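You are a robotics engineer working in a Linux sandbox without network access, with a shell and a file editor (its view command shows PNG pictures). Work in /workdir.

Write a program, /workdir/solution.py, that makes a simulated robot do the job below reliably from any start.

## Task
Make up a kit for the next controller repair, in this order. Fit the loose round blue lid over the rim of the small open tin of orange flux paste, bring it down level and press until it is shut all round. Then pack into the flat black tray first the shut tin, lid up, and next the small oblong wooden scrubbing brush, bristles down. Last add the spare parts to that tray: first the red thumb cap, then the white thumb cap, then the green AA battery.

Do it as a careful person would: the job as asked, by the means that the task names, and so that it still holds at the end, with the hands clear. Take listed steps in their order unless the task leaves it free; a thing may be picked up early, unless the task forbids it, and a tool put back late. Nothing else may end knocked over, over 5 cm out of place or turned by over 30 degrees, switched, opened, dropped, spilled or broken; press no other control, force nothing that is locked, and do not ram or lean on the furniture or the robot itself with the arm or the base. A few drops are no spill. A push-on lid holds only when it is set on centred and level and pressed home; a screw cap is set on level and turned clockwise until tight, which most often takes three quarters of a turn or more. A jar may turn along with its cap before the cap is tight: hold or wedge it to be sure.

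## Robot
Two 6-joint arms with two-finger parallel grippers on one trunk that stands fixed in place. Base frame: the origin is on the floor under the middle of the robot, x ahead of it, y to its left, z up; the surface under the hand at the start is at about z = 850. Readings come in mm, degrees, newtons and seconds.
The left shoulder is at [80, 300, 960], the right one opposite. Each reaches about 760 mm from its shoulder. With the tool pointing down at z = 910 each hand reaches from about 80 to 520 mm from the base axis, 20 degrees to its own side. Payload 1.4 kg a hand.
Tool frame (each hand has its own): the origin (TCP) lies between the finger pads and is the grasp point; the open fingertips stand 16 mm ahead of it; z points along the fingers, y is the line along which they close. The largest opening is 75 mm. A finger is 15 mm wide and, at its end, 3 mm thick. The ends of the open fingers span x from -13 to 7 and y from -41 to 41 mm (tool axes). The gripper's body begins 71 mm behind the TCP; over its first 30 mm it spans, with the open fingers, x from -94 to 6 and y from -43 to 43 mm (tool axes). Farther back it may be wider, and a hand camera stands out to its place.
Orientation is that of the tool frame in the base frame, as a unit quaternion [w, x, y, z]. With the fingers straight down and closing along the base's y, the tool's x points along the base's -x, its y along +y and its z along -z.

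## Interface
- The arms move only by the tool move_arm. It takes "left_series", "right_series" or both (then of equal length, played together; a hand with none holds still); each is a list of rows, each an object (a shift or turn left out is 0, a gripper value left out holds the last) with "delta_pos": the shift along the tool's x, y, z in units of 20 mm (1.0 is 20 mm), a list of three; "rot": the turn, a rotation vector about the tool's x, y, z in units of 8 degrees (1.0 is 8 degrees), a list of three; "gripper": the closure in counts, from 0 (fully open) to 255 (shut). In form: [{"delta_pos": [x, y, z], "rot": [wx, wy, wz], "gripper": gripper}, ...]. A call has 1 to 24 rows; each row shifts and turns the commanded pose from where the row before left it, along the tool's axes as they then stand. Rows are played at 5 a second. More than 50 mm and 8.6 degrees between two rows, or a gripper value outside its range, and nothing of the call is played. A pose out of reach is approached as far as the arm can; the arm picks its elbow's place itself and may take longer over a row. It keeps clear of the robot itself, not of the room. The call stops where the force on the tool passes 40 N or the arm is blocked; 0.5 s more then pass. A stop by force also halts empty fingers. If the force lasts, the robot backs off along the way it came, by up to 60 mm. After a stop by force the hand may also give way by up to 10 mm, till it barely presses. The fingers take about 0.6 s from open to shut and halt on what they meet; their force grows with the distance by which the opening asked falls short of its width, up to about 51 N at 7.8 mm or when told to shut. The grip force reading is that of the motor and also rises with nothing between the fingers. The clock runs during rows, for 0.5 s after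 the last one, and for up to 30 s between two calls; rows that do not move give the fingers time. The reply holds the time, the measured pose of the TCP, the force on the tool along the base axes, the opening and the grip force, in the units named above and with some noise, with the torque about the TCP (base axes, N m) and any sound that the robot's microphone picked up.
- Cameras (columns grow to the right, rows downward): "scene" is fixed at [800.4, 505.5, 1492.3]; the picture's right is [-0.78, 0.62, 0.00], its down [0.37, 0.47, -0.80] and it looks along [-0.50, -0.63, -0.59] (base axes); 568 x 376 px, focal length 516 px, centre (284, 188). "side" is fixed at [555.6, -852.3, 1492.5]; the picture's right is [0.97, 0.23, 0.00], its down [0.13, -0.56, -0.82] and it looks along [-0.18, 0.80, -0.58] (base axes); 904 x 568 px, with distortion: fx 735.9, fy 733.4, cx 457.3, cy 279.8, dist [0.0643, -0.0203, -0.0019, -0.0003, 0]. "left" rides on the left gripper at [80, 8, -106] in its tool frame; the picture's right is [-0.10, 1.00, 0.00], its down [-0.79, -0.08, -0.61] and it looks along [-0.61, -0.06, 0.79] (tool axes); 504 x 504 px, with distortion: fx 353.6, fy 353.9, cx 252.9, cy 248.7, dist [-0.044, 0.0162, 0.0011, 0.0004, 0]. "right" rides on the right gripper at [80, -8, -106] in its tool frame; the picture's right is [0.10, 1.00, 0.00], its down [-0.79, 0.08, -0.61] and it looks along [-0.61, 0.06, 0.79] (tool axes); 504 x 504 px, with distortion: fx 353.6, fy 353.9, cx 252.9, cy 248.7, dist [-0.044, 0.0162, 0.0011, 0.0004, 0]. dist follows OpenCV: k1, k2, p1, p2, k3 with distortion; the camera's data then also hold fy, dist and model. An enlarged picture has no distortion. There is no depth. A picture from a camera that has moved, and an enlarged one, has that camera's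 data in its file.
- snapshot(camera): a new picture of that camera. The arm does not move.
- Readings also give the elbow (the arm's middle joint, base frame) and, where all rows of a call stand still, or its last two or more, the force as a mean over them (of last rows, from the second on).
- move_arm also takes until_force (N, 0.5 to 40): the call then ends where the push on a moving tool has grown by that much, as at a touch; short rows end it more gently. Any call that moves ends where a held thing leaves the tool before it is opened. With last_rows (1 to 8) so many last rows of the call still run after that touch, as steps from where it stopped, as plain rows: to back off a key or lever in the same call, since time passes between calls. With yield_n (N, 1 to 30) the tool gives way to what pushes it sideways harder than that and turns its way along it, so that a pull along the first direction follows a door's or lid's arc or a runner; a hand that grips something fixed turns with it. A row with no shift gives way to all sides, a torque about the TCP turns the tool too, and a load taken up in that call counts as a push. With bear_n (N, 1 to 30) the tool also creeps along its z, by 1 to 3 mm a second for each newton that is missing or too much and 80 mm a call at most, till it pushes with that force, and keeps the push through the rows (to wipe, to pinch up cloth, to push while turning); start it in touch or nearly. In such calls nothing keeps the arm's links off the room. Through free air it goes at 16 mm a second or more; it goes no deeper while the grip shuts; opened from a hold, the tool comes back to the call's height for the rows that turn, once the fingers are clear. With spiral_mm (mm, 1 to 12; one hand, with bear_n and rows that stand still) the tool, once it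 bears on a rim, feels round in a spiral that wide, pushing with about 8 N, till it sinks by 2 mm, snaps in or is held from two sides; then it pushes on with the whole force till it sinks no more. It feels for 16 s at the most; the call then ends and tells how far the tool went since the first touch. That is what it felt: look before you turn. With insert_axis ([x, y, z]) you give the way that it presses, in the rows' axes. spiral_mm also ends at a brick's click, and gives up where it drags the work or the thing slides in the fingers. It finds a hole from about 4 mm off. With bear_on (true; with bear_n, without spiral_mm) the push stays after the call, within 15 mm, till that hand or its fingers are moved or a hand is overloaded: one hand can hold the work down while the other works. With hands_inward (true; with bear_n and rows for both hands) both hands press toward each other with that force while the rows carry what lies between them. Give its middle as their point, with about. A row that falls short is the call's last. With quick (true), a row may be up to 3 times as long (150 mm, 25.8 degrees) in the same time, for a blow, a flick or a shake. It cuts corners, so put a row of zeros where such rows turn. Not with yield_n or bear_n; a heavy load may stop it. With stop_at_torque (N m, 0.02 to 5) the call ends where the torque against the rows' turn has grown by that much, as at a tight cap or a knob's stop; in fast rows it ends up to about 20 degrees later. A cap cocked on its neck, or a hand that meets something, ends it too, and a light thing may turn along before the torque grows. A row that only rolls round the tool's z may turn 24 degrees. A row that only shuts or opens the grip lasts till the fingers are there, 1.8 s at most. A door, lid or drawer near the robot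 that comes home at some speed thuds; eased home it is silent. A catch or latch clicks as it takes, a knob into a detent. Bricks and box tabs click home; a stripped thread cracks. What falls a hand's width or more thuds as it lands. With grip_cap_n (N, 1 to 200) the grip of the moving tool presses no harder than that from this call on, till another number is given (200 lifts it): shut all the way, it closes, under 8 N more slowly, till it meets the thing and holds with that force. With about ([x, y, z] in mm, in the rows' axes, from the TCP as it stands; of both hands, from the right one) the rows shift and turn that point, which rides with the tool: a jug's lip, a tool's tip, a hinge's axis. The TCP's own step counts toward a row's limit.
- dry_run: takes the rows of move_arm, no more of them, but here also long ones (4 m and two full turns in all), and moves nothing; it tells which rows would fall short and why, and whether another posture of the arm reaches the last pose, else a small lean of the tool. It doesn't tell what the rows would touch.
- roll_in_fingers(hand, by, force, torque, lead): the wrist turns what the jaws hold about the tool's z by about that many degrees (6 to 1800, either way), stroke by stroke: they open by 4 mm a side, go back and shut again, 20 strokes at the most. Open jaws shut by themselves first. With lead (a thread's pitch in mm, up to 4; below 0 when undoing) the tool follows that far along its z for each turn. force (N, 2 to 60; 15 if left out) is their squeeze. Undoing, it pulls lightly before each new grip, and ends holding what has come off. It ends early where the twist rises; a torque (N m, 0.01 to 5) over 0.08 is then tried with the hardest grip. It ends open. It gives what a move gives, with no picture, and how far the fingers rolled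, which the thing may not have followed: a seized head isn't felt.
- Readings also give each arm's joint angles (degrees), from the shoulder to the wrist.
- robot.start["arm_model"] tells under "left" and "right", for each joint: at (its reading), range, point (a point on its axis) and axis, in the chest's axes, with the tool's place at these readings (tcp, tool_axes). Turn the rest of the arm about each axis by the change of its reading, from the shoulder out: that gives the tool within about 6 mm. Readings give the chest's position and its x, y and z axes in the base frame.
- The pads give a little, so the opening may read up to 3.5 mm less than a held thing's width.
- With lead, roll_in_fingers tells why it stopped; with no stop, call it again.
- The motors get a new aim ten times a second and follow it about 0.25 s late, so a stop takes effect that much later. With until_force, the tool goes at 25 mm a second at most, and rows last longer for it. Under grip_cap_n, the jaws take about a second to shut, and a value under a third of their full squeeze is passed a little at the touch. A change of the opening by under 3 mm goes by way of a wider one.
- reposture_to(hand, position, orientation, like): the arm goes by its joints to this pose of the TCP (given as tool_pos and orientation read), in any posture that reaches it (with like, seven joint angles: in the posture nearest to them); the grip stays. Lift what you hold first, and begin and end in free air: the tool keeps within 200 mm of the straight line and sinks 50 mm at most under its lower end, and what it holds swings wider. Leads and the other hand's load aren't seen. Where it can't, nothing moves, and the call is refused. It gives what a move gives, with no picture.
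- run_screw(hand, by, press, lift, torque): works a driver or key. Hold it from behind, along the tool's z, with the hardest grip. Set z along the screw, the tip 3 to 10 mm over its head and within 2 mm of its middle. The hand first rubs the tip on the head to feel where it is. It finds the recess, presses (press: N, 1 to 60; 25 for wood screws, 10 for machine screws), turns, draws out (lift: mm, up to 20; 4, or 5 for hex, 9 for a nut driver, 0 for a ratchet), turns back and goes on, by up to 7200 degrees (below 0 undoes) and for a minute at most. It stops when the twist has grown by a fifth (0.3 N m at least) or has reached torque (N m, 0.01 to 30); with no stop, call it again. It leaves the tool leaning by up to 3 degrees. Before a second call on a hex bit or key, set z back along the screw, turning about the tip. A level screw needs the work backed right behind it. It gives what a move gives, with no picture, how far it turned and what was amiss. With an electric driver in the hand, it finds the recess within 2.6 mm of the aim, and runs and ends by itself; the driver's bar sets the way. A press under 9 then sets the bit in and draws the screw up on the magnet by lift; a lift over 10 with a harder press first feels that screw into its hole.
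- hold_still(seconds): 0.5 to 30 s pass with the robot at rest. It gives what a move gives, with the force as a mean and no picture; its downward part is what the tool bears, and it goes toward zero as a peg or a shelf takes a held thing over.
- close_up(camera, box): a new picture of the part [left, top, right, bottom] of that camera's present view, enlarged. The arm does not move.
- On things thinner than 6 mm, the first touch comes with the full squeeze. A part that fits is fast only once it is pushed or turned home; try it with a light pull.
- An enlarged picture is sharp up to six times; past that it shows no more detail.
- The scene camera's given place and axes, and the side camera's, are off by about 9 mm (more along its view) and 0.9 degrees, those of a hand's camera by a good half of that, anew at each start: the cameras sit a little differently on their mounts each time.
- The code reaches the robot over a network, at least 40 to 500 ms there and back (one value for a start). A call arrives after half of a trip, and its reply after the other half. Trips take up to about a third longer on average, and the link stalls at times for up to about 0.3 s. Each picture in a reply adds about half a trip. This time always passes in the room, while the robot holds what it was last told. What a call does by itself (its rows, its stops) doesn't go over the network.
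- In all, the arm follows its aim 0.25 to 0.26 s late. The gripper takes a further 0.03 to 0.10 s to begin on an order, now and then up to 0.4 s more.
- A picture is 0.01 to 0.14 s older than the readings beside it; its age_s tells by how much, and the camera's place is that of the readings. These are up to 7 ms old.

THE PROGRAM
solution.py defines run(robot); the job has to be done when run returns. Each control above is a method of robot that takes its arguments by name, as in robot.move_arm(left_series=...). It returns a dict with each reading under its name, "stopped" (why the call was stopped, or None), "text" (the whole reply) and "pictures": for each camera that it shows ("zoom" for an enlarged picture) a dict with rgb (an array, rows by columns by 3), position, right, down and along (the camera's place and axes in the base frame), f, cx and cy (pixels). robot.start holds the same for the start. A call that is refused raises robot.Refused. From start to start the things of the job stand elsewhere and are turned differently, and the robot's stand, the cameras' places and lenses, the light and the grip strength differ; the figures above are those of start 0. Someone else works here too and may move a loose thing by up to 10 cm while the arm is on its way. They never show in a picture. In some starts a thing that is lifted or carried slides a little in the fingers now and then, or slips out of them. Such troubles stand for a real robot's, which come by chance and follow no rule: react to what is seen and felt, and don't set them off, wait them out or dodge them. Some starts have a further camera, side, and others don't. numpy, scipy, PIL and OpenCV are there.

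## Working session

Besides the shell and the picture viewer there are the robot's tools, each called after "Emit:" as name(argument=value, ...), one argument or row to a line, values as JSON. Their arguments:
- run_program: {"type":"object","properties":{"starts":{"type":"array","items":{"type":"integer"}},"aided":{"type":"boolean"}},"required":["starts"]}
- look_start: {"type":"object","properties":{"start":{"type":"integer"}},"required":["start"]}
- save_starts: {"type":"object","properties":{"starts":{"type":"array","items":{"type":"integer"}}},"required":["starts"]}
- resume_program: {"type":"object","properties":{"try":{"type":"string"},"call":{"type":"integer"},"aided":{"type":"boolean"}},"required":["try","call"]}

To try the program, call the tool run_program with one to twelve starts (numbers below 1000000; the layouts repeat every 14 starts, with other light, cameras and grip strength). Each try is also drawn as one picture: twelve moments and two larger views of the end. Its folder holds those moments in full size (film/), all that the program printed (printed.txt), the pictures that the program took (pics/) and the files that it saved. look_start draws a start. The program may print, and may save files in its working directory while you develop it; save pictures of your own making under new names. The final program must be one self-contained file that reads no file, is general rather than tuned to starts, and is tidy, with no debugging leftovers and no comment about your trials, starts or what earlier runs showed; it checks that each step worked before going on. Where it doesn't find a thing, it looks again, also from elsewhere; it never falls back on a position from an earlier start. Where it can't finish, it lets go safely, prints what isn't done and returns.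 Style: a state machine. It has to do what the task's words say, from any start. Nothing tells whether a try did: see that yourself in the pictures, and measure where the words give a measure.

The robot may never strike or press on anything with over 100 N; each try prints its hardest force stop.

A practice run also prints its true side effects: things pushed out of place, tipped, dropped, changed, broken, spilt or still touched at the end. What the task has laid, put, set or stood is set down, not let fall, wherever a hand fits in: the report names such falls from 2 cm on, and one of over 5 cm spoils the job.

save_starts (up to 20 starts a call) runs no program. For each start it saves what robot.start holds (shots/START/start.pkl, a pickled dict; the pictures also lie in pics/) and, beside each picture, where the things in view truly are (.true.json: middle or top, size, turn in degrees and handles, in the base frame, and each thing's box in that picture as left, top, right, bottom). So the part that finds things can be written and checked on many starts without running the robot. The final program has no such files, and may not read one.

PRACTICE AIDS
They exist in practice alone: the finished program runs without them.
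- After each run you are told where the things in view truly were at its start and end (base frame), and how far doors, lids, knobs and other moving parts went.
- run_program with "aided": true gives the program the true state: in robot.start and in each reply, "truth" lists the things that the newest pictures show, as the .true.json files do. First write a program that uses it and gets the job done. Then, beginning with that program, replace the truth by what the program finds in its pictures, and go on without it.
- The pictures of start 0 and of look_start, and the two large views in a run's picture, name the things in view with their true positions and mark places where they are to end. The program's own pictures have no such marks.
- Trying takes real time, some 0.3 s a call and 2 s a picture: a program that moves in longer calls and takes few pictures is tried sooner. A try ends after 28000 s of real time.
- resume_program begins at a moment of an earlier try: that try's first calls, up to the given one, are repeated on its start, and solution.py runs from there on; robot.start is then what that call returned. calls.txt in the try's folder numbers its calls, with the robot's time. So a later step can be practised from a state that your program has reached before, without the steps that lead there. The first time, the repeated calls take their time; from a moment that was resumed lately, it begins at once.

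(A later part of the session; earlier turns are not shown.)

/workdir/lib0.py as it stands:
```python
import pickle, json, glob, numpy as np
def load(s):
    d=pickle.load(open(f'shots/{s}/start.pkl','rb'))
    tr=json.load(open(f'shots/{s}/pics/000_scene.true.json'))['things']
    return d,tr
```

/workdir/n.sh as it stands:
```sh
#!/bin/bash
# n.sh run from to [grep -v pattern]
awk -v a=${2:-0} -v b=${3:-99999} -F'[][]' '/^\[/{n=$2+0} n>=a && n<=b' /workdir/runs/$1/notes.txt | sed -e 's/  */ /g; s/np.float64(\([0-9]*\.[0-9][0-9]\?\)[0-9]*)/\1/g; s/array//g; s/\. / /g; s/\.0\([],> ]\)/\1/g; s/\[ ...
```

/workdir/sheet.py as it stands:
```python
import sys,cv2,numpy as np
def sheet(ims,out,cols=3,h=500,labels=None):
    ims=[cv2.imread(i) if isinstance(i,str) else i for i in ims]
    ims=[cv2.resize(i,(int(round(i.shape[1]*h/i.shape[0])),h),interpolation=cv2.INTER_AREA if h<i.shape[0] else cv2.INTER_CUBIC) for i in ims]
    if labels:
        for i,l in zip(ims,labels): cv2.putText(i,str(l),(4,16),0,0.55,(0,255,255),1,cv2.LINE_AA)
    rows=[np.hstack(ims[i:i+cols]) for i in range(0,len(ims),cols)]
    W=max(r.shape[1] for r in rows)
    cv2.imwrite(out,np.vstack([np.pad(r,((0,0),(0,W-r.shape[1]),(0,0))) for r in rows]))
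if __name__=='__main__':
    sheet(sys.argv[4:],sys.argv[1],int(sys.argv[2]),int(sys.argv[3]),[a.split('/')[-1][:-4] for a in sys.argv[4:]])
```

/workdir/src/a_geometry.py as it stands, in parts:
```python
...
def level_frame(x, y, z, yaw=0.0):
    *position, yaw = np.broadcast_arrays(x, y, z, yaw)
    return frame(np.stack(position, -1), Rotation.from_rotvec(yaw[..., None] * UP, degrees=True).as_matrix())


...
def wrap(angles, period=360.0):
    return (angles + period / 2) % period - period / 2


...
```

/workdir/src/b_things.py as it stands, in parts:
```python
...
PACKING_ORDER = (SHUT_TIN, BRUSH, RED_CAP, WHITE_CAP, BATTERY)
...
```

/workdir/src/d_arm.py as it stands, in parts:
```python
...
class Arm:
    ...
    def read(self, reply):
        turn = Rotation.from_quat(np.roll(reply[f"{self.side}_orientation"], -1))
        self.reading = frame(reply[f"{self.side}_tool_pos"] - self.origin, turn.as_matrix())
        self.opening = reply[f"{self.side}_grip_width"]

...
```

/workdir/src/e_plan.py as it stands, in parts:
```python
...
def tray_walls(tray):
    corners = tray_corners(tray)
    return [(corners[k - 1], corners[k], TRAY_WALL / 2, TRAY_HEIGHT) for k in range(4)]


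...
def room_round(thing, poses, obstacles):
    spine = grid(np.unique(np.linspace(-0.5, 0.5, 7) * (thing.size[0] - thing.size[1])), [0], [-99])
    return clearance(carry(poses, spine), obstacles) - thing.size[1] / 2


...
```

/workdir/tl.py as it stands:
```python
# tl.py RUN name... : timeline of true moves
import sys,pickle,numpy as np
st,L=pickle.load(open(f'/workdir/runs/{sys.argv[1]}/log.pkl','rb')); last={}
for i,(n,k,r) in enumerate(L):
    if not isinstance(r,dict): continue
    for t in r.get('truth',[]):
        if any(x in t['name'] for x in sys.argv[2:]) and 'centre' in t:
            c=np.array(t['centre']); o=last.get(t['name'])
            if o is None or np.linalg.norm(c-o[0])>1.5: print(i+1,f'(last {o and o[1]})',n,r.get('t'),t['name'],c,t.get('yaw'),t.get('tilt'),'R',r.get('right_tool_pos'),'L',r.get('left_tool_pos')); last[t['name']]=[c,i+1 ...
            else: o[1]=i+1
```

View /workdir/runs/018_start32/film.png

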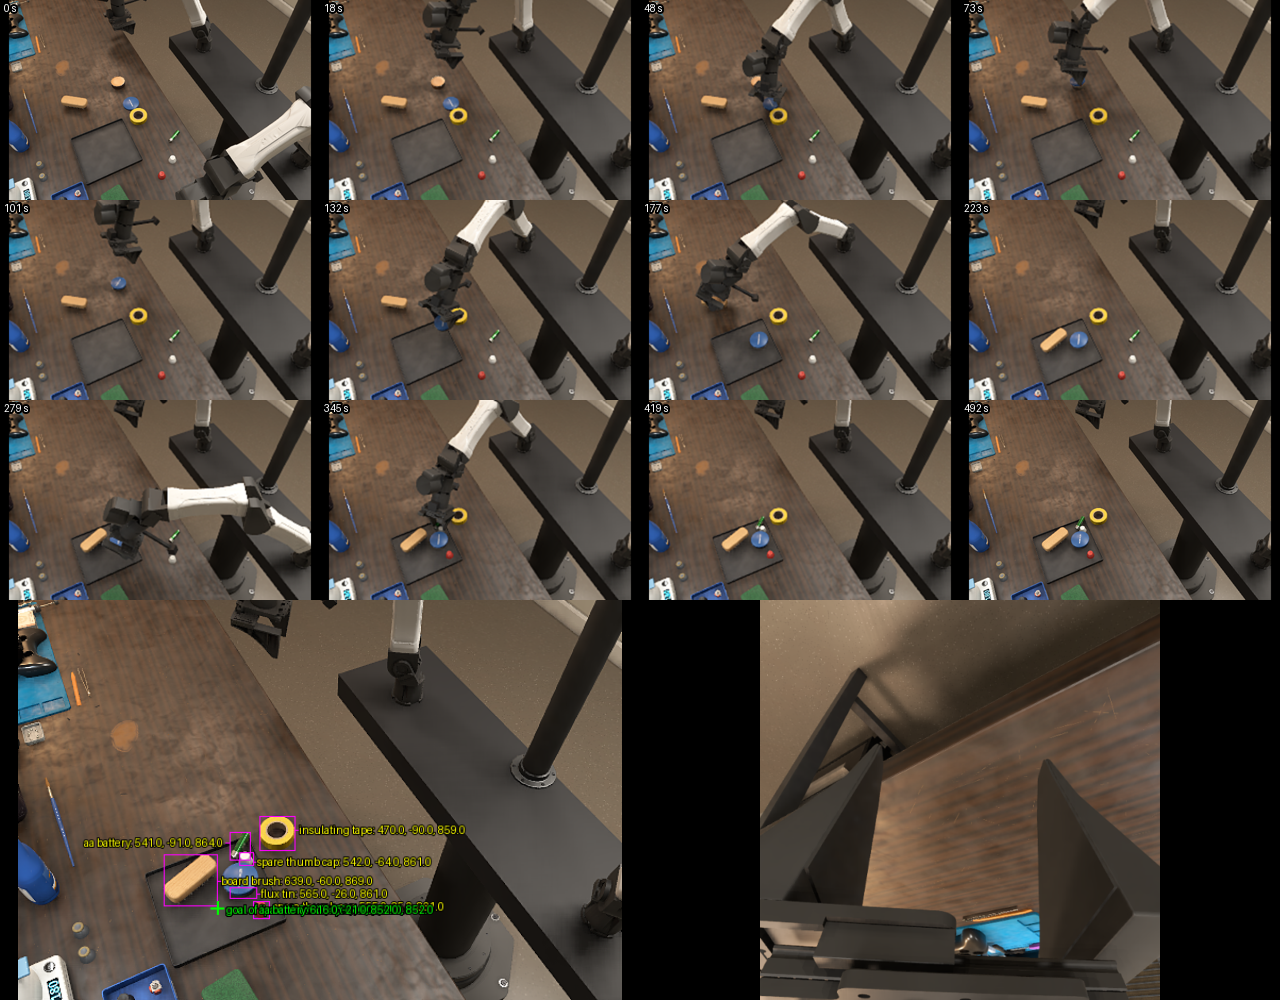

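```bash
cd /workdir && W=260 ./n.sh 018_start32 159 268
```

```text
[159] calib red thumb cap new [0 0 -2.1 0.4 0.4] chi 2.67 mis 0.00
[159] seen red thumb cap [568.5 35.5 2 -24.1] <red@159 [558 35 861] yaw -113 tilt 0 z [852 871]>
[159] == FIND_NEXT red thumb cap
[160] move left [399.8 136.5 130 -25.7 15 0] off [-3 -0.8 2.2 -0.2 0 0.1] F [2.4 -1.3 1.2] w 75.20
[161] mount [1.3 -6 4.2 -0 0 -0] 0.95
[162] calib white thumb cap new [0 0 0.5 0.1 0] chi 0.24 mis 0.00
[162] seen white thumb cap [449 114.3 0 -0] <white@162 [438 111 859] yaw 124 tilt 0 z [850 869]>
[162] == APPROACH white thumb cap
[162] plan 11.11 [('right' 35 3) ('left' 40 8)] [0 0 16.6 45 35 0]
[163] move left [296.6 484.8 100 38 10 0] off [-3.9 -1.6 1.9 0 -0.3 -0.3] F [-4.4 -5.6 -3] w 75.20
[164] move left [296.6 484.8 100 38 10 0] off [-1.4 0.7 0.6 0.1 -0.2 -0.2] F [-2.3 -1 -0.8] w 75.20
[166] move right [449 114.3 60 45 35 0] off [1.1 -3.7 1.6 -0.1 -0.1 -0.2] F [-4 -5 -1.7] w 74.50
[167] move right [449 114.3 44.6 45 35 0] off [-1.5 -0.2 -1.8 0.2 -0.2 -0.1] F [1.7 -0.2 1.2] w 74.50
[169] calib white thumb cap new [0 0 -1.7 -0.3 -0.4] chi 3.00 mis 0.38
[169] seen white thumb cap [441.9 112.1 0 -0] <white@169 [438 111 859] yaw 124 tilt 0 z [850 869]>
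[169] == GRASP white thumb cap
[170] grip 52.00 30 -> 52.50 [447.8 113.9 39.3 45.1 34.5 -0]
[171] move right [441.9 112.1 31.6 45 35 0] off [0.1 -0.3 -0.7 0.1 -0.3 -0.2] F [5.1 4.4 0.7] w 52.50
[172] move right [441.9 112.1 19.6 45 35 0] off [-0.1 0.9 0.2 0.2 0.3 0.3] F [2.4 3.3 2] w 52.50
[173] move right [441.9 112.1 16.6 45 35 0] off [-1.2 0.5 -1 0.1 0.3 0] F [1.1 0.4 1.2] w 52.50
[174] move right [441.9 112.1 16.6 45 35 0] off [0.6 -1 -1.7 -0.2 -0.3 -0] F [-2.3 -2.7 -0.8] w 52.50
[175] move right [441.9 112.1 16.6 45 35 0] off [-1.2 0.7 -2.8 0.2 -0.1 0] F [3.8 2.9 -1.2] w 52.50
[176] grip 0 15.00 -> 27.50 [440.6 112.6 15.5 45.2 35 -0]
[177] load None <white@177 [433 118 861] yaw 116 tilt 6 z [850 871]>
[178] move right [440.5 112.6 58.5 45.3 35 -0] off [-0.3 -1 -4 -0.1 -0.4 0] F [0 0.3 -2.1] w 27.50
[179] move right [440.5 112.6 58.5 45.3 35 -0] off [-0.5 -0.6 -1.9 0.1 -0.2 0] F [0.3 0 -2.1] w 27.50
[180] load None <white@180 [432 117 902] yaw 117 tilt 6 z [891 912]>
[180] == CARRY white thumb cap
[181] move right [557.5 -55.8 58.5 26 35 -0] off [-1.5 1.9 2.4 0.3 0.2 0.4] F [-10.4 -5.4 -2.8] w 27.50
[182] tray [620 -21.3 0 88] [0.3 0.5 0.2 0.5] wide [619 -21.1 0 89] [0.4 0.5 0.1 0.5] <tray@182 [620 -20 856] yaw -90 tilt 0 z [850 862]>
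[182] == SET_DOWN white thumb cap
[182] plan 16.14 [('right' 35 0) ('left' 40 16)] [-1.3 0.6 15.5 45.2 35 -0]
[182] slot [555.9 -77 2 -6]
[183] move right [554.6 -76.3 58.5 39.2 35 -0] off [-0.7 1.2 -3.1 -0.1 -0.3 0.4] F [7.6 4.7 0.5] w 27.80
[184] load None <white@184 [545 -67 902] yaw 111 tilt 8 z [891 913]>
[185] move right [554.6 -76.3 34.5 39.2 35 -0] off [-0.8 0.1 1.2 -0.1 0.1 0.1] F [-0.1 1.5 2.1] w 27.80
[186] move right [554.6 -76.3 20.5 39.2 35 -0] off [0.3 0.3 2.9 -0 0.1 -0] F [0.3 -0.4 2] w 27.80
[187] move right [554.6 -76.3 16.5 39.2 35 -0] off [1.8 0.9 3.1 -0 0.6 -0.1] F [0.8 0.4 2.5] w 27.80
[188] move right [554.6 -76.3 16.5 39.2 35 -0] off [1.7 0.6 -0.4 0.5 0.4 -0.3] F [-3.7 -0.4 1.5] w 27.60
[188] down [557.7 -76.3 0.7 -5.5] <white@188 [548 -67 864] yaw 115 tilt 9 z [853 875]>
[189] grip 39 30 -> 39.10 [555.9 -75.9 14.9 39.6 35.2 -0.2]
[190] move right [555.9 -75.9 60 39.6 35.2 -0.2] off [-0.2 -0.6 -7.1 0 -0.7 0.1] F [-0.9 0.1 -2.3] w 39.10
[191] move right [555.9 -75.9 60 39.6 35.2 -0.2] off [-0 1.1 4.1 0.3 0.2 -0] F [7.9 2.9 1.2] w 39.10
[192] grip 75.00 30 -> 74.90 [555.6 -75.2 64.1 39.8 35.2 -0.3]
[192] == FIND_NEXT white thumb cap
[193] move right [496.3 -103.9 130 24.2 20 0] off [0.7 0.4 1.9 -0 0.2 0] F [-10.4 -5.7 -5] w 74.90
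[195] calib white thumb cap new [0 0 0.6 0 -0.3] chi 0.22 mis 0.67
[195] seen white thumb cap [829.6 -56.8 0 -5.5] <white@195 [547 -65 861] yaw 116 tilt 0 z [852 871]>
[195] == APPROACH white thumb cap
[195] plan 12151.81 [('right' 55 12146) ('left' 40 6)] [0 0 16.9 25 55 0]
[196] move right [721.3 -90.3 60 19.5 55 0] off [1 2 3.1 0.2 0.2 0.1] F [-13.2 -2.9 -1.5] w 74.90
[197] move right [724.1 -89.5 44.9 19.5 55 0] off [0.9 -1.9 -5.4 -0.3 -0.3 -0.1] F [-1.8 -0.8 1.1] w 74.90
[198] move right [724.1 -89.5 44.9 19.5 55 0] off [-1.9 -0.1 -8 0.2 -0.9 0.1] F [8.7 1.8 -0.6] w 74.90
[200] calib white thumb cap [-1 4.8 -1.2 0.3 -0.1] chi 5.28 mis 0.97
[200] seen white thumb cap [831.1 -63.3 0 -5.5] <white@200 [547 -65 861] yaw 116 tilt 0 z [852 871]>
[200] == GRASP white thumb cap
[201] grip 52.00 30 -> 52.10 [722.7 -90 40.6 19.3 54.7 0.3]
[202] move right [727.9 -94.1 31.9 19.5 55 0] off [1.8 0.7 -3 -0.1 -0.3 0.4] F [-2.7 -0.3 0.3] w 52.10
[203] move right [727.9 -94.1 31.9 19.5 55 0] off [-1.5 0.6 -14 -0 -0.9 0.1] F [6 1.2 -0.3] w 52.10
[204] move right [727.9 -94.1 31.9 19.5 55 0] off [-0.5 -0.7 -6 0.2 -0.3 -0.1] F [8.1 2.2 -0.3] w 52.10
[205] move right [729.7 -93.6 19.9 19.5 55 0] off [0.6 0.5 1.6 0 0.2 -0.2] F [-9.3 -2.5 0.3] w 52.10
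[206] move right [730.2 -93.4 16.9 19.5 55 0] off [2.1 -0.4 1.2 0.1 0.5 -0.1] F [2.1 0.7 1.2] w 52.10
[207] move right [730.2 -93.4 16.9 19.5 55 0] off [2 1.3 1 -0.1 1 0.1] F [-2 -0.8 -1.5] w 52.00
[208] move right [730.2 -93.4 16.9 19.5 55 0] off [0.4 -1.6 1.9 0 0.1 -0.2] F [4.3 0.6 0.1] w 52.10
[209] grip 0 15.00 -> 0.00 [728 -95.9 12.1 19.6 54.1 0]
[209] SETBACK the white thumb cap is not in the fingers <white@209 [544 -65 861] yaw 115 tilt 0 z [852 871]>
[209] == RECOVER white thumb cap
[211] move right [717 -99.2 60 19.6 54.1 0] off [-1.8 -0.7 -2.2 0.1 -1 0] F [-1.7 -0.7 -2.7] w 0.00
[212] grip 75.00 30 -> 75.30 [714.8 -99.3 65.8 19.6 53.4 -0]
[212] == FIND_NEXT white thumb cap
[214] move right [296.6 -484.6 100 -38 10 0] off [0.4 0.9 -0.3 -0 0.5 0.1] F [-3 2.4 -2] w 75.30
[217] move right [479.2 -106.6 130 24.8 20 0] off [-0.3 -2.6 0.7 -0.3 -0.1 0.3] F [0.2 0.1 0] w 75.30
[219] calib white thumb cap new [0 0 1.6 -0.3 0.2] chi 2.27 mis 0.36
[219] seen white thumb cap [547.3 -65.5 2 -5.5] <white@219 [542 -64 861] yaw 115 tilt 0 z [852 871]>
[219] == FIND_NEXT white thumb cap
[220] move right [296.6 -484.6 100 -38 10 0] off [0.6 2.4 -0.2 0.5 -0.3 -0.1] F [-1.5 1.5 -1.7] w 75.30
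[221] move left [392.2 116.3 130 -29 15 0] off [-0.2 2.9 -0.4 0.3 0.1 -0] F [-3.7 2.5 -1.3] w 75.20
[222] mount [1.3 -6.1 4.2 -0.1 0 -0] 0.89
[223] calib battery new [0 0 -0.8 0 0] chi 0.01 mis 0.43
[223] seen battery [557.5 -104.4 2 81.8] <battery@223 [541 -91 864] yaw -142 tilt 47 z [849 879]>
[223] == APPROACH battery
[223] plan 27.07 [('right' 45 27)] [10 0 9.8 5 45 0]
[224] move left [296.6 484.8 100 38 10 0] off [1 -2.8 -0.2 -0.4 -0.3 -0.1] F [-3.2 -4.9 -2.9] w 75.20
[226] move right [559 -94.5 60 86.8 45 0] off [1.8 -2.2 0.4 -0.4 0.1 0] F [-6.1 -1.4 -1.1] w 75.30
[227] move right [559 -94.5 42 86.8 45 0] off [0 0.5 -1.8 -0 0.1 0.2] F [6.8 0.6 -0.7] w 75.30
[229] calib battery new [0 0 3.7 -0 0] chi 1.19 mis 0.19
[229] seen battery [541.2 -80.5 2 -1.1] <battery@229 [541 -91 864] yaw -142 tilt 47 z [849 879]>
[229] == APPROACH battery
[229] plan 43.29 [('right' 45 43)] [-10 0 9.8 10 45 0]
[230] move right [558.7 -93.9 60 86.8 45.1 0.2] off [0.8 0.5 1.6 0.3 0 -0.5] F [-6.2 -0.6 -1.6] w 75.30
[232] move right [531.2 -80.3 60 8.9 45 0] off [0.6 1.1 2.8 0.3 0.4 0.1] F [-2.5 -2.9 0] w 75.30
[233] move right [531.2 -80.3 42 8.9 45 0] off [-0.6 -0.5 -0.1 0 0 0.3] F [-0.5 -0.4 1.8] w 75.30
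[235] calib battery [-54.9 7.2 15.5 0 -0] chi 34.74 mis 0.58
[235] calib battery new [0 0 15.5 0 -0] chi 6.52 mis 0.58
[235] seen battery [564.7 -91.3 2 45.2] <battery@235 [541 -91 864] yaw -142 tilt 47 z [849 879]>
[235] == APPROACH battery
[235] plan 37.65 [('right' 40 38)] [-10 0 9.8 10 40 0]
[236] move right [530.5 -80.7 60 8.8 45.1 0.2] off [-0.2 0.2 -3.8 -0.1 -0.4 -0.1] F [0.1 -1 -3.2] w 75.30
[237] move right [530.5 -80.7 60 8.8 45.1 0.2] off [1 -1.1 2.4 -0.1 0.4 0.1] F [6.3 4.8 0.2] w 75.30
[238] move right [557.6 -98.4 60 55.2 40 0] off [1 -0.4 1.9 -0.2 0.1 -0] F [-6.1 -0.5 -1.7] w 75.30
[239] move right [557.6 -98.4 42 55.2 40 0] off [-0.2 0.4 2.2 0.1 0.4 -0.1] F [-0.1 0.1 1.2] w 75.30
[241] calib battery [13.9 -9.7 4.8 0 -0] chi 17.50 mis 0.16
[241] seen battery [546.4 -90.8 2 28.2] <battery@241 [541 -91 864] yaw -142 tilt 47 z [849 879]>
[241] == APPROACH battery
[241] plan 33.79 [('right' 45 34)] [-10 0 9.8 -0 45 0]
[242] move right [555.9 -97.3 60 55.5 40.3 0] off [0.2 1.7 -3.7 0.3 -0.2 0.2] F [8.4 2.1 -1.3] w 75.30
[243] move right [555.9 -97.3 60 55.5 40.3 0] off [1.4 -0 -0.2 -0.1 0 0] F [2.3 0.1 -0.8] w 75.30
[244] move right [537.6 -95.5 60 28.2 45 0] off [-1.7 -1 1.6 -0 -0.2 0.2] F [4 0.6 -0.6] w 75.30
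[245] move right [537.6 -95.5 42 28.2 45 0] off [-0.2 0.1 4.4 -0.1 0.4 -0.1] F [2.2 -0.9 2] w 75.30
[246] move right [537.6 -95.5 42 28.2 45 0] off [-0.3 -1.2 -0.9 -0.2 -0.1 0.1] F [-2.8 -1.2 1.4] w 75.30
[248] examine failed battery [546.4 -90.8 2 28.2] <battery@248 [541 -91 864] yaw -142 tilt 47 z [849 879]>
[248] NOT SEEN battery <battery@248 [541 -91 864] yaw -142 tilt 47 z [849 879]>
[248] == FIND_NEXT battery
[249] move right [537 -96.9 60 28 45 0] off [1.6 1.1 -1.5 0.3 0.4 -0.1] F [-0.2 0.3 -3.1] w 75.30
[250] move right [484.6 -117.4 130 23.3 20 0] off [-0.9 0.2 0.8 0.2 0.2 0.1] F [-3.4 -1.7 -1.2] w 75.30
[252] calib battery [-9.9 -3 14.3 0 -0] chi 3.73 mis 0.63
[252] seen battery [546.4 -91.9 2 40.3] <battery@252 [541 -91 864] yaw -142 tilt 47 z [849 879]>
[252] == FIND_NEXT battery
[252] == INSPECT battery
[254] calib battery [-10.7 -4.5 14.3 0 -0] chi 2.66 mis 0.62
[254] seen battery [546.5 -92.1 2 40.2] <battery@254 [541 -91 864] yaw -142 tilt 47 z [849 879]>
[255] move right [486.6 -94.7 130 25.7 20 0] off [0.2 -2.1 1.6 -0.5 -0.1 0] F [-5.1 -2.9 -2.6] w 75.30
[257] calib white thumb cap [-0.5 -0.3 1 -0.4 0] chi 0.86 mis 0.39
[257] seen white thumb cap [546.6 -64.5 2 -5.5] <white@257 [542 -64 861] yaw 115 tilt 0 z [852 871]>
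[258] move right [479.3 -22.8 130 33.5 30 0] off [-2 1.1 0.5 0.3 -0.5 0.1] F [5.4 2.8 1] w 75.30
[260] calib red thumb cap new [0 0 -1.2 -0.5 0.1] chi 1.21 mis 0.00
[260] seen red thumb cap [559.6 36.1 2 -27.1] <red@260 [555 35 861] yaw -114 tilt 0 z [852 871]>
[261] move right [544.3 -100.8 130 22.4 35 0] off [0.3 2.7 0.1 0 -0.1 0.1] F [-3.9 -1.6 -1.4] w 75.30
[263] calib brush [5.3 3.5 1.2 -0 0.4] chi 10.84 mis 0.00
[263] seen brush [650.3 -59.7 2 -159.6] <brush@263 [639 -60 869] yaw -160 tilt 0 z [852 886]>
[264] move right [501.4 -66.6 130 27.9 25 0] off [3.9 -0.2 0.4 -0 0.8 0.3] F [-6 -4.1 -2.9] w 75.30
[266] calib shut tin [1.9 -2.3 0.6 -0.3 -0.2] chi 3.24 mis 0.00
[266] seen shut tin [574.6 -25.8 2 -27.8] <lid@266 [565 -26 869] yaw -117 tilt 0 z [865 873]>
[268] move right [296.6 -484.6 100 -38 10 0] off [0.5 1.6 0.5 0.6 -0.3 -0] F [-3.8 3.9 -2.1] w 75.30
```

```bash
cd /workdir && cat pv.py; python3 tl.py 018_start32 battery | tail -30; python3 pv.py 4 380 018_start32:161,168,169,177,180,182,194,195,218,222,223,252
```

```text
# pv.py cols h run:call,call-call run:...
from dev import *
ims=[];lab=[]
for a in sys.argv[3:]:
    run,cs=a.split(':'); st,L=loadrun(run)
    for c in cs.split(','):
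        lo,hi=(c.split('-')*2)[:2]
        for i in range(int(lo),min(int(hi),len(L))+1):
            for n,p in L[i-1][2]['pictures'].items(): ims.append(p['rgb'][...,::-1].copy()); lab.append(f"{run.split('start')[1]}:{i}")
sheet(ims,'v/a.png',int(sys.argv[1]),int(sys.argv[2]),lab)
1 (last None) move_arm 1.9 aa battery [393.  39. 857.] -154.0 0 R [313.7, -549.8, 885.8] L [396.3, 299.4, 919.8]
31 (last None) move_arm 56.9 tool battery [ 905. -380.  880.] -86.0 0 R [487.4, -276.2, 913.4] L [295.8, 484.9, 963.5]
166 (last 165) move_arm 304.5 aa battery [437.  89. 857.] -154.0 91 R [441.4, 105.2, 919.1] L [286.6, 476.6, 960.5]
173 (last 172) move_arm 314.5 aa battery [436.  91. 857.] -151.0 90 R [431.7, 107.0, 874.3] L [286.8, 476.7, 960.6]
176 (last 175) move_arm 323.6 aa battery [430.  96. 859.] -136.0 84 R [431.6, 107.1, 874.2] L [286.8, 476.6, 960.5]
178 (last 177) move_arm 326.3 aa battery [429.  96. 898.] -137.0 84 R [431.2, 106.0, 913.2] L [286.8, 476.6, 960.5]
179 (last 178) move_arm 327.9 aa battery [429.  96. 900.] -137.0 85 R [431.0, 106.4, 915.3] L [286.8, 476.7, 960.5]
181 (last 180) move_arm 331.9 aa battery [539. -65. 906.] -156.0 85 R [545.4, -56.1, 919.5] L [286.9, 476.7, 960.5]
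183 (last 182) move_arm 335.9 aa battery [539. -88. 900.] -143.0 87 R [543.4, -78.4, 914.1] L [286.9, 476.8, 960.5]
185 (last 184) move_arm 338.3 aa battery [539. -89. 881.] -143.0 87 R [543.3, -79.5, 894.3] L [287.0, 476.8, 960.5]
186 (last 185) move_arm 340.3 aa battery [541. -89. 870.] -143.0 88 R [544.4, -79.3, 882.0] L [287.0, 476.8, 960.5]
187 (last 186) move_arm 342.3 aa battery [542. -88. 867.] -143.0 88 R [545.8, -78.7, 878.1] L [287.0, 476.8, 960.5]
189 (last 188) move_arm 345.4 aa battery [546. -92. 864.] -141.0 48 R [545.4, -79.2, 873.5] L [287.0, 476.9, 960.5]
209 (last 208) move_arm 381.3 aa battery [543. -92. 864.] -142.0 48 R [715.6, -96.0, 868.3] L [287.5, 477.2, 960.8]
211 (last 210) move_arm 385.4 aa battery [541. -91. 864.] -142.0 47 R [702.7, -100.1, 914.1] L [287.6, 477.2, 960.8]
```

View /workdir/v/a.png

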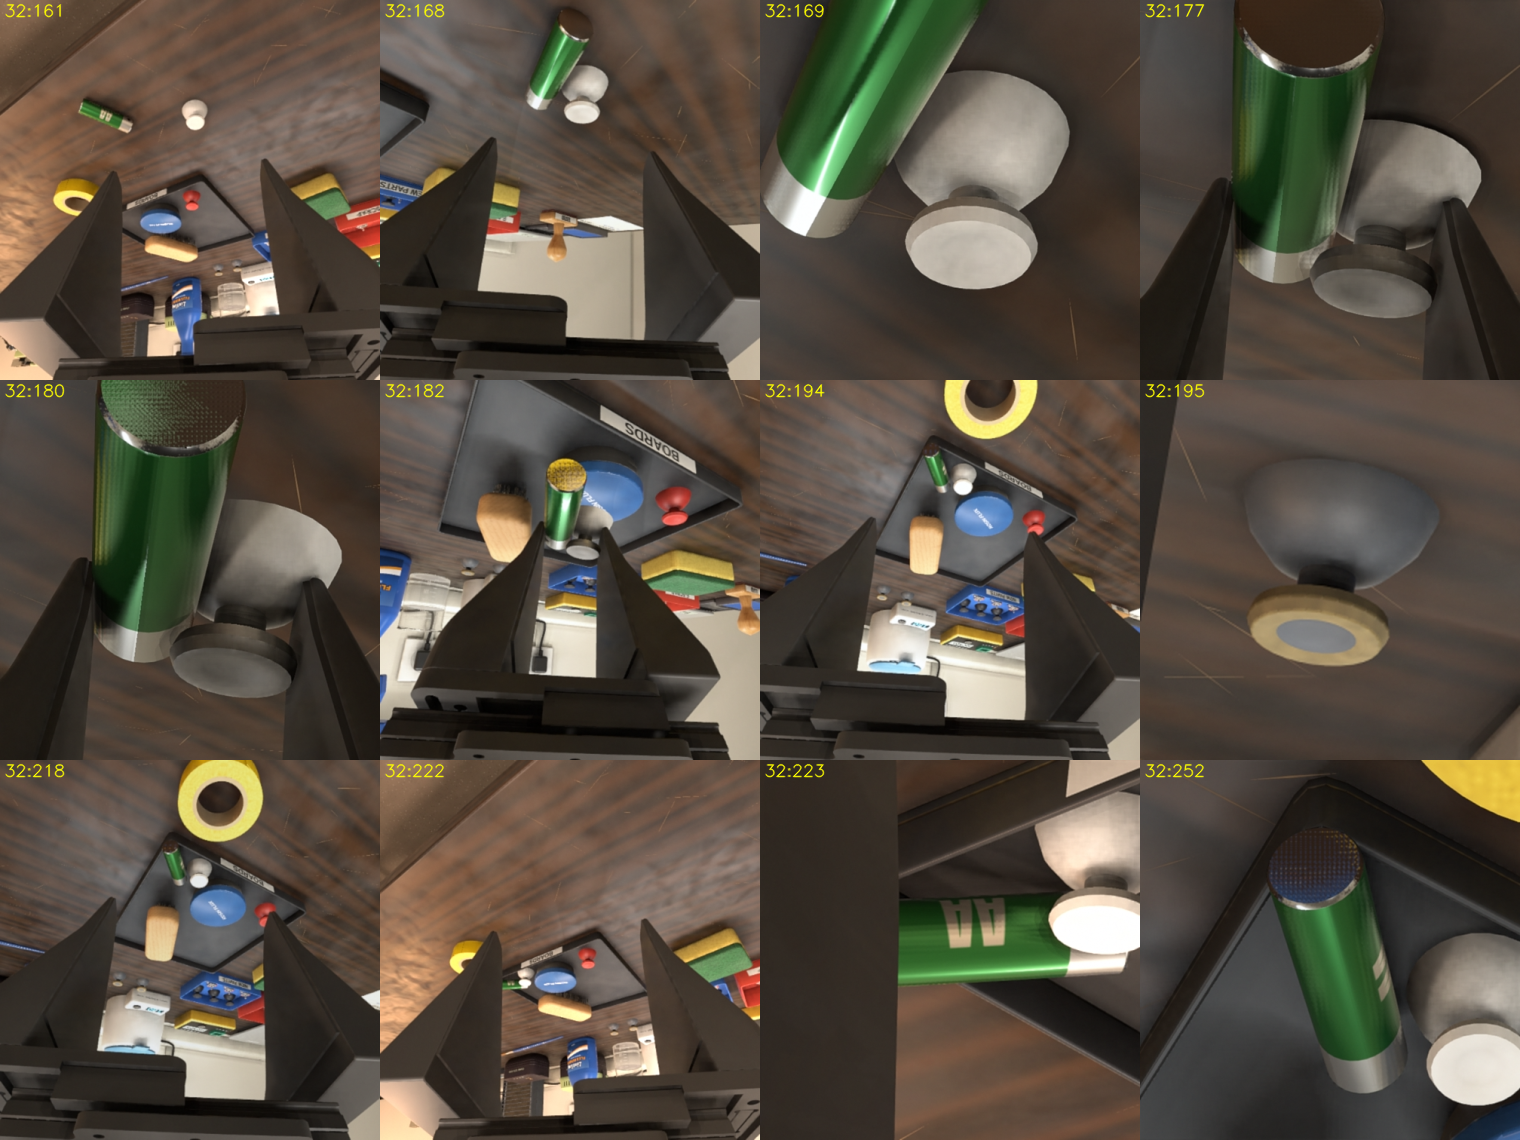

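```bash
cd /workdir && cat dev.py; cat e16.py; cat > e20.py <<'E'
import glob,re,numpy as np,collections,sys
W=collections.defaultdict(list); N=collections.defaultdict(lambda:[0,0]); B=[]; T=[]
num=lambda s:[float(x) for x in re.findall(r'-?\d+\.?\d*(?:e-?\d+)?',s)]
for d in sorted(glob.glob('runs/01[678]_*')):
    L=open(d+'/notes.txt').read().split('\n'); th=None; last=None
    for i,l in enumerate(L):
        m=re.search(r'== (\w+) (.*)',l)
        if m: th=m.group(2); stt=m.group(1)
        m=re.search(r'grip 0 \S+ -> (\S+)',l)
        if m: W[th].append(float(m.group(1)))
        if '  load' in l:
            N[th][0]+=1; N[th][1]+='load None' in l
            if 'load None' in l and th!='battery': print(d[5:],l[:20],th,stt)
        m=re.search(r'calib battery (new)? *\[(.*?)\] chi (\S+) mis (\S+)',l)
        if m: B.append((num(m.group(2))[2],float(m.group(4)),d[5:],l[:6]))
for k,v in W.items(): print(k,np.round(np.percentile(v,[0,5,50,95,100]),1),N[k])
print(np.percentile([b[0] for b in B],[0,5,25,50,75,95,100]),np.percentile([b[1] for b in B],[0,5,25,50,75,95,100]))
print(sorted(B)[:5],sorted(B)[-8:]); print(sorted(B,key=lambda b:-b[1])[:8])
E
python3 e20.py
```

```text
import glob,pickle,os,sys
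os.environ['OMP_NUM_THREADS']='1'
exec(compile(''.join(open(f).read() for f in sorted(glob.glob('/workdir/src/[a-y]_*.py'))),'prog','exec'))
np.set_printoptions(suppress=True,linewidth=200,precision=1)
from sheet import sheet
from lib0 import load
def picpose(p): return frame(p['position']-850*UP,Rotation.from_matrix(np.array([p['right'],p['down'],p['along']]).T).as_matrix())
def truths(tr):
    T={};caps=[RED_CAP,WHITE_CAP]
    for t in tr:
        k={'flux tin':TIN,'flux tin lid':LID,'insulating tape':TAPE,'board brush':BRUSH,'aa battery':BATTERY}.get(t['name'])
        if t['name']=='spare thumb cap' and caps: k=caps.pop(0)
        if t['name']=='board tray' and 'top' in t: T['tray']=level_frame(*t['top'][:2],0,t['yaw'])
        if k: T[k]=level_frame(*t['centre'][:2],t['foot_top_z'][0]-850,t['yaw'])
    return T
def note(*a): print(' '.join(f'{x:.2f}' if isinstance(x, (float, np.floating)) else str(x) for x in a))
def place_of(p): return np.r_[p[:3, 3], yaw_of(p)]
def tru(*a): return ''
def draw(view,thing=None,pose=None):
    im=np.clip(view.rgb[...,::-1],0,255).astype(np.uint8).copy()
    cs=cv2.findContours(np.uint8(view.hidden>0),cv2.RETR_LIST,cv2.CHAIN_APPROX_SIMPLE)[0]; cv2.drawContours(im,cs,-1,(255,0,255),1)
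    if pose is not None:
        for u in view.project(carry(pose,outline(thing,view,pose)[0])): cv2.circle(im,tuple(np.round(u).astype(int).tolist()),2,(0,255,0),-1)
    return im
def loadrun(run):
    st,L=pickle.load(open(f'/workdir/runs/{run}/log.pkl','rb'))
    F=sorted((f for f in glob.glob(f'/workdir/runs/{run}/pics/*.png') if not os.path.basename(f).startswith('000_')),key=lambda f:int(os.path.basename(f).split('_')[0]))
    F=iter(F)
    for n,k,r in L:
        if isinstance(r,dict):
            for c,p in r['pictures'].items(): p['file']=next(F); p['rgb']=cv2.imread(p['file'])[...,::-1].copy()
    return st,L
def scatter(x,y,xl,yl,title='',n=300):
    im=np.full((n,n,3),255,np.uint8); f=lambda a,b:(int((a-xl[0])/(xl[1]-xl[0])*n),int(n-(b-yl[0])/(yl[1]-yl[0])*n))
    for g in np.arange(-3,3.1,.5): cv2.line(im,f(xl[0],g),f(xl[1],g),(120,)*3 if g==0 else (220,)*3)
    cv2.line(im,f(0,yl[0]),f(0,yl[1]),(120,)*3); cv2.rectangle(im,(0,0),(n-1,n-1),(0,0,0))
    for i,(a,b) in enumerate(zip(x,y)): cv2.circle(im,f(a,b),2,(int(255-255*i/len(x)),0,int(255*i/len(x))),-1)
    cv2.putText(im,title,(4,14),0,.45,(0,0,0),1,cv2.LINE_AA); return im
import glob,numpy as np,re,sys,collections
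np.set_printoptions(suppress=True,precision=1,linewidth=200)
S=collections.defaultdict(list)
for d in sorted(sum((glob.glob(f'runs/{a}*') for a in sys.argv[1:]),[])):
    for l in open(d+'/notes.txt'):
        if '] == ' in l: state,thing=l.split('== ')[1].strip().split(' ',1)
        if re.match(r'\[\d+\]\s+load ',l):
            if 'None' in l.split('<')[0]:
                S[thing].append(None)
                if thing!='battery': print(d[5:],l.split()[0],state,thing,'None')
            else:
                v=np.array(re.findall(r'-?\d+\.\d*(?:e-?\d+)?',l.split('<')[0].replace('float64','')),float); S[thing].append(v[:7])
                if np.linalg.norm(v[:3])>3.2 or v[6]>0.3 or v[-1]>7: print(d[5:],l.split()[0],state,thing,v[:7],v[-1])
for k,v in S.items():
    g=np.array([x for x in v if x is not None]); print(k,len(v),len(g),np.sqrt((g**2).mean(0)) if len(g) else '')
016_start10 [106]   load None <b brush GRASP
016_start10 [113]   load None <b brush SET_DOWN
016_start10 [139]   load None <r red thumb cap GRASP
016_start10 [141]   load None <r red thumb cap GRASP
016_start12 [77]   load None <li shut tin RECOVER
016_start12 [142]   load None <b brush GRASP
016_start12 [148]   load None <b brush SET_DOWN
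016_start12 [210]   load None <w white thumb cap GRASP
016_start12 [217]   load None <w white thumb cap SET_DOWN
016_start2 [79]   load None <li shut tin SET_DOWN
016_start3 [152]   load None <r red thumb cap SET_DOWN
016_start3 [195]   load None <w white thumb cap SET_DOWN
016_start4 [86]   load None <li shut tin SET_DOWN
016_start4 [200]   load None <w white thumb cap SET_DOWN
016_start5 [83]   load None <li shut tin SET_DOWN
016_start6 [109]   load None <b brush GRASP
016_start6 [112]   load None <b brush GRASP
016_start9 [112]   load None <b brush SET_DOWN
016_start9 [140]   load None <r red thumb cap GRASP
016_start9 [143]   load None <r red thumb cap GRASP
016_start9 [148]   load None <r red thumb cap SET_DOWN
017_start14 [72]   load None <li shut tin SET_DOWN
017_start14 [171]   load None <w white thumb cap SET_DOWN
017_start15 [73]   load None <li shut tin SET_DOWN
017_start15 [100]   load None <b brush GRASP
017_start15 [102]   load None <b brush GRASP
017_start16 [86]   load None <li shut tin SET_DOWN
017_start18 [76]   load None <li shut tin SET_DOWN
017_start18 [145]   load None <r red thumb cap GRASP
017_start18 [148]   load None <r red thumb cap GRASP
017_start19 [75]   load None <li shut tin GRASP
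017_start19 [79]   load None <li shut tin SET_DOWN
017_start19 [120]   load None <b brush SET_DOWN
017_start20 [195]   load None <w white thumb cap SET_DOWN
017_start21 [96]   load None <li shut tin SET_DOWN
017_start21 [158]   load None <b brush GRASP
017_start21 [166]   load None <b brush SET_DOWN
017_start21 [197]   load None <r red thumb cap GRASP
017_start21 [231]   load None <w white thumb cap GRASP
017_start22 [105]   load None <l shut tin SET_DOWN
017_start22 [137]   load None <b brush GRASP
017_start22 [143]   load None <b brush SET_DOWN
017_start23 [112]   load None <b brush SET_DOWN
017_start23 [176]   load None <w white thumb cap GRASP
017_start23 [178]   load None <w white thumb cap GRASP
017_start23 [183]   load None <w white thumb cap SET_DOWN
017_start25 [104]   load None <l shut tin SET_DOWN
017_start25 [202]   load None <w white thumb cap GRASP
017_start27 [73]   load None <li shut tin SET_DOWN
017_start27 [107]   load None <b brush GRASP
017_start27 [112]   load None <b brush SET_DOWN
017_start27 [224]   load None <w white thumb cap SET_DOWN
018_start24 [226]   load None <w white thumb cap GRASP
018_start24 [228]   load None <w white thumb cap GRASP
018_start24 [234]   load None <w white thumb cap SET_DOWN
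018_start26 [117]   load None <b brush SET_DOWN
018_start26 [181]   load None <w white thumb cap GRASP
018_start26 [183]   load None <w white thumb cap GRASP
018_start26 [187]   load None <w white thumb cap SET_DOWN
018_start28 [78]   load None <li shut tin SET_DOWN
018_start29 [107]   load None <b brush GRASP
018_start29 [111]   load None <b brush SET_DOWN
018_start29 [173]   load None <w white thumb cap GRASP
018_start29 [175]   load None <w white thumb cap GRASP
018_start30 [80]   load None <li shut tin SET_DOWN
018_start31 [80]   load None <li shut tin SET_DOWN
018_start32 [77]   load None <li shut tin SET_DOWN
018_start32 [177]   load None <w white thumb cap GRASP
018_start32 [180]   load None <w white thumb cap GRASP
018_start32 [184]   load None <w white thumb cap SET_DOWN
018_start33 [81]   load None <li shut tin SET_DOWN
018_start33 [117]   load None <b brush SET_DOWN
018_start34 [113]   load None <b brush GRASP
018_start34 [116]   load None <b brush GRASP
018_start34 [204]   load None <w white thumb cap SET_DOWN
018_start35 [74]   load None <li shut tin SET_DOWN
018_start35 [104]   load None <b brush GRASP
018_start35 [107]   load None <b brush GRASP
018_start35 [187]   load None <w white thumb cap GRASP
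018_start35 [189]   load None <w white thumb cap GRASP
018_start35 [193]   load None <w white thumb cap SET_DOWN
018_start36 [79]   load None <li shut tin SET_DOWN
018_start36 [107]   load None <b brush GRASP
018_start36 [112]   load None <b brush SET_DOWN
018_start37 [183]   load None <w white thumb cap GRASP
018_start37 [185]   load None <w white thumb cap GRASP
018_start37 [189]   load None <w white thumb cap SET_DOWN
blue lid [58.9 59.  59.5 61.1 61.1] [180, 0]
shut tin [59.7 59.8 60.4 61.4 61.5] [99, 21]
brush [35.2 35.3 35.5 35.8 35.9] [101, 27]
red thumb cap [15.4 15.5 15.9 16.4 16.6] [96, 9]
white thumb cap [ 0.  15.5 16.1 16.5 27.5] [96, 30]
battery [13.1 13.2 13.4 13.6 13.7] [94, 94]
[-1.9   3.36  8.9  10.8  13.5  17.17 22.2 ] [0.04  0.1   0.21  0.26  0.29  0.454 0.63 ]
[(-1.9, 0.17, '016_start6', '[234] '), (-0.8, 0.43, '018_start32', '[223] '), (-0.1, 0.21, '016_start6', '[231] '), (1.4, 0.05, '017_start14', '[186] '), (2.2, 0.05, '018_start28', '[198] ')] [(17.2, 0.28, '016_start3', '[239] '), (18.2, 0.26, '018_start26', '[208] '), (18.6, 0.25, '017_start23', '[207] '), (19.4, 0.26, '016_start12', '[239] '), (20.0, 0.25, '016_start12', '[256] '), (20.4, 0.22, '016_start9', '[198] '), (20.4, 0.22, '016_start9', '[198] '), (22.2, 0.34, '017_start14', '[192] ')]
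[(14.3, 0.63, '018_start32', '[252] '), (14.3, 0.62, '018_start32', '[254] '), (15.5, 0.58, '018_start32', '[235] '), (15.5, 0.58, '018_start32', '[235] '), (14.9, 0.53, '018_start24', '[287] '), (14.2, 0.5, '018_start24', '[291] '), (7.7, 0.48, '018_start24', '[255] '), (9.5, 0.46, '018_start37', '[207] ')]
```

```bash
cd /workdir && cat > e21.py <<'E'
from dev import *
import re
num=lambda s:[float(x) for x in re.findall(r'-?\d+\.?\d*(?:e-?\d+)?',s)]
for d in sorted(sum((glob.glob(f'runs/{a}*') for a in sys.argv[1:]),[])):
    L=open(d+'/notes.txt').read().split('\n'); out=[]; te=None
    for l in L:
        m=re.search(r'  tray \[(.*?)\].*<tray@\d+ \[(.*?)\] yaw (\S+)',l)
        if m: e,t=num(m.group(1)),num(m.group(2)); te=np.r_[np.subtract(e[:2],t[:2]),wrap(e[3]-float(m.group(3)),90)]; T=level_frame(*t[:2],0,float(m.group(3)))
        m=re.search(r'== SET_DOWN (.*)',l)
        if m: th=[t for t in PACKING_ORDER if t.name==m.group(1)][0]
        m=re.search(r'  down \[(.*?)\] <\w+@\d+ \[(.*?)\] yaw (\S+)',l)
        if m:
            e,t=num(m.group(1)),num(m.group(2)); P=level_frame(*t[:2],0,float(m.group(3)))
            r=room_round(th,P[None],tray_walls(T))[0]
            out.append(f"{np.round(te[:2]-np.subtract(e[:2],t[:2])).astype(int)}{te[2]:.0f}° r{r:.0f}")
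    print(d[5:],' | '.join(out))
E
python3 e21.py 016 017 018
```

```text
016_start10 [ 0 -5]0° r6 | [11 12]1° r16 | [ 6 -5]2° r23 | [-4 -3]1° r13 | [-8 -2]0° r27
016_start12 [-32  -3]3° r105 | [-1 12]2° r15 | [-5  7]1° r22 | [-3 -3]1° r16 | [-5 -1]-1° r23 | [-6 -6]0° r23
016_start2 [-8  3]0° r14 | [-6  4]1° r19 | [-2 -2]1° r25 | [-7 -4]-1° r10 | [-7  7]0° r37
016_start3 [2 2]-2° r16 | [-6  0]-1° r17 | [-4 -4]0° r14 | [-9 -4]-1° r20 | [-9 -1]0° r39
016_start4 [0 2]-1° r16 | [-3  4]0° r20 | [-5 -2]1° r14 | [-8 -2]0° r-0 | [-15   4]2° r14
016_start5 [-5  4]-1° r17 | [-7  7]0° r21 | [-1 -2]1° r16 | [-1 -2]0° r15 | [-9  5]2° r15
016_start6 [-3  6]-1° r10 | [-3 11]2° r16 | [-3  0]1° r12 | [-7 -1]0° r10 | [-10   7]2° r7
016_start9 [-2  0]2° r15 | [-4  2]0° r18 | [-6 -3]1° r68 | [-6  0]1° r12 | [-16  -6]0° r23
017_start14 [-5  2]-1° r32 | [-3  3]-2° r22 | [ 1 -4]0° r22 | [-6 -2]-2° r10 | [-18  -5]-1° r-6
017_start15 [-7  5]-1° r34 | [-1  5]1° r13 | [-7 -3]-1° r20 | [-6  0]-1° r12 | [-5 -1]-1° r4
017_start16 [3 8]1° r32 | [-6  2]1° r10 | [-7 -1]0° r14 | [-8 -1]2° r16 | [-4  1]1° r18
017_start17 [-3  1]0° r12 | [-7  2]0° r16 | [ 0 -3]2° r21 | [-5 -1]0° r12 | [-6 -1]0° r39
017_start18 [-7 -2]-1° r10 | [-3  4]0° r18 | [-3 -2]2° r66 | [-8 -2]-1° r-0 | [-11   8]2° r12
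017_start19 [-5  2]0° r12 | [-6  6]3° r19 | [-2  2]2° r14 | [-5 -2]-1° r10 | [-8  7]3° r11
017_start20 [-4  6]0° r10 | [-4 12]2° r20 | [-2  0]1° r15 | [-5  3]3° r21 | [-11   6]2° r15
017_start21 [0 3]0° r18 | [ 0 -1]-1° r13 | [ 4 -2]1° r62 | [-1  3]1° r23 | [-4  0]1° r19
017_start22 [-2  1]-1° r14 | [8 4]0° r13 | [-5 -5]0° r14 | [-3  1]1° r18 | [-15  -4]0° r43
017_start23 [-4  4]1° r13 | [-5  5]0° r15 | [-6  0]1° r27 | [2 0]1° r19 | [-9  2]1° r43
017_start25 [-3  2]1° r32 | [-1  3]1° r17 | [ 2 -3]1° r10 | [-7  1]1° r12 | [-12  11]2° r1
017_start27 [-4  6]-1° r12 | [-1  8]3° r12 | [-7 -1]1° r16 | [-1 -3]0° r18 | [-7 -2]2° r12 | [-16   1]0° r17
018_start24 [ 0 -3]0° r16 | [-3 -2]1° r14 | [-1  1]0° r18 | [-9 -4]0° r26 | [-22 -10]0° r53
018_start26 [-9  7]0° r5 | [-3  3]1° r16 | [-5  0]2° r13 | [-8  0]0° r65 | [-7 -2]1° r25
018_start28 [-7  3]-1° r32 | [-6  1]0° r15 | [-2 -2]0° r18 | [-3 -2]-1° r14 | [-8 -4]-1° r4
018_start29 [-5  1]-1° r12 | [0 1]-1° r16 | [-6 -6]-3° r14 | [-8 -3]0° r62 | [-4 -2]-2° r18
018_start30 [-11   4]0° r26 | [-5  8]1° r24 | [-4 -2]0° r14 | [-5 -2]1° r14 | [-2  0]0° r30
018_start31 [-5 -1]-1° r34 | [-6  1]-1° r10 | [ 0 -2]1° r18 | [-4 -3]0° r14 | [-8 -1]0° r19
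018_start32 [-5  5]-1° r12 | [-7  4]0° r20 | [-1  0]1° r18 | [-10   8]-2° r8
018_start33 [-4  2]0° r12 | [-4  4]1° r17 | [0 5]3° r14 | [-4 -2]-1° r11 | [-3  5]3° r9
018_start34 [-3  6]0° r11 | [-6 11]1° r21 | [-4 -1]1° r11 | [-3  3]1° r22 | [-10   8]2° r6
018_start35 [-2  8]0° r16 | [ 2 12]0° r27 | [ 1 -3]0° r19 | [-10  -1]0° r8 | [2 0]0° r20
018_start36 [-2  0]-1° r14 | [19  7]0° r4 | [-5 -2]0° r14 | [-7 -2]-1° r14 | [-17  -6]-1° r42
018_start37 [-3 -1]1° r14 | [-4  8]1° r21 | [-6 -1]0° r22 | [-4  0]1° r16 | [-10   0]0° r21
```

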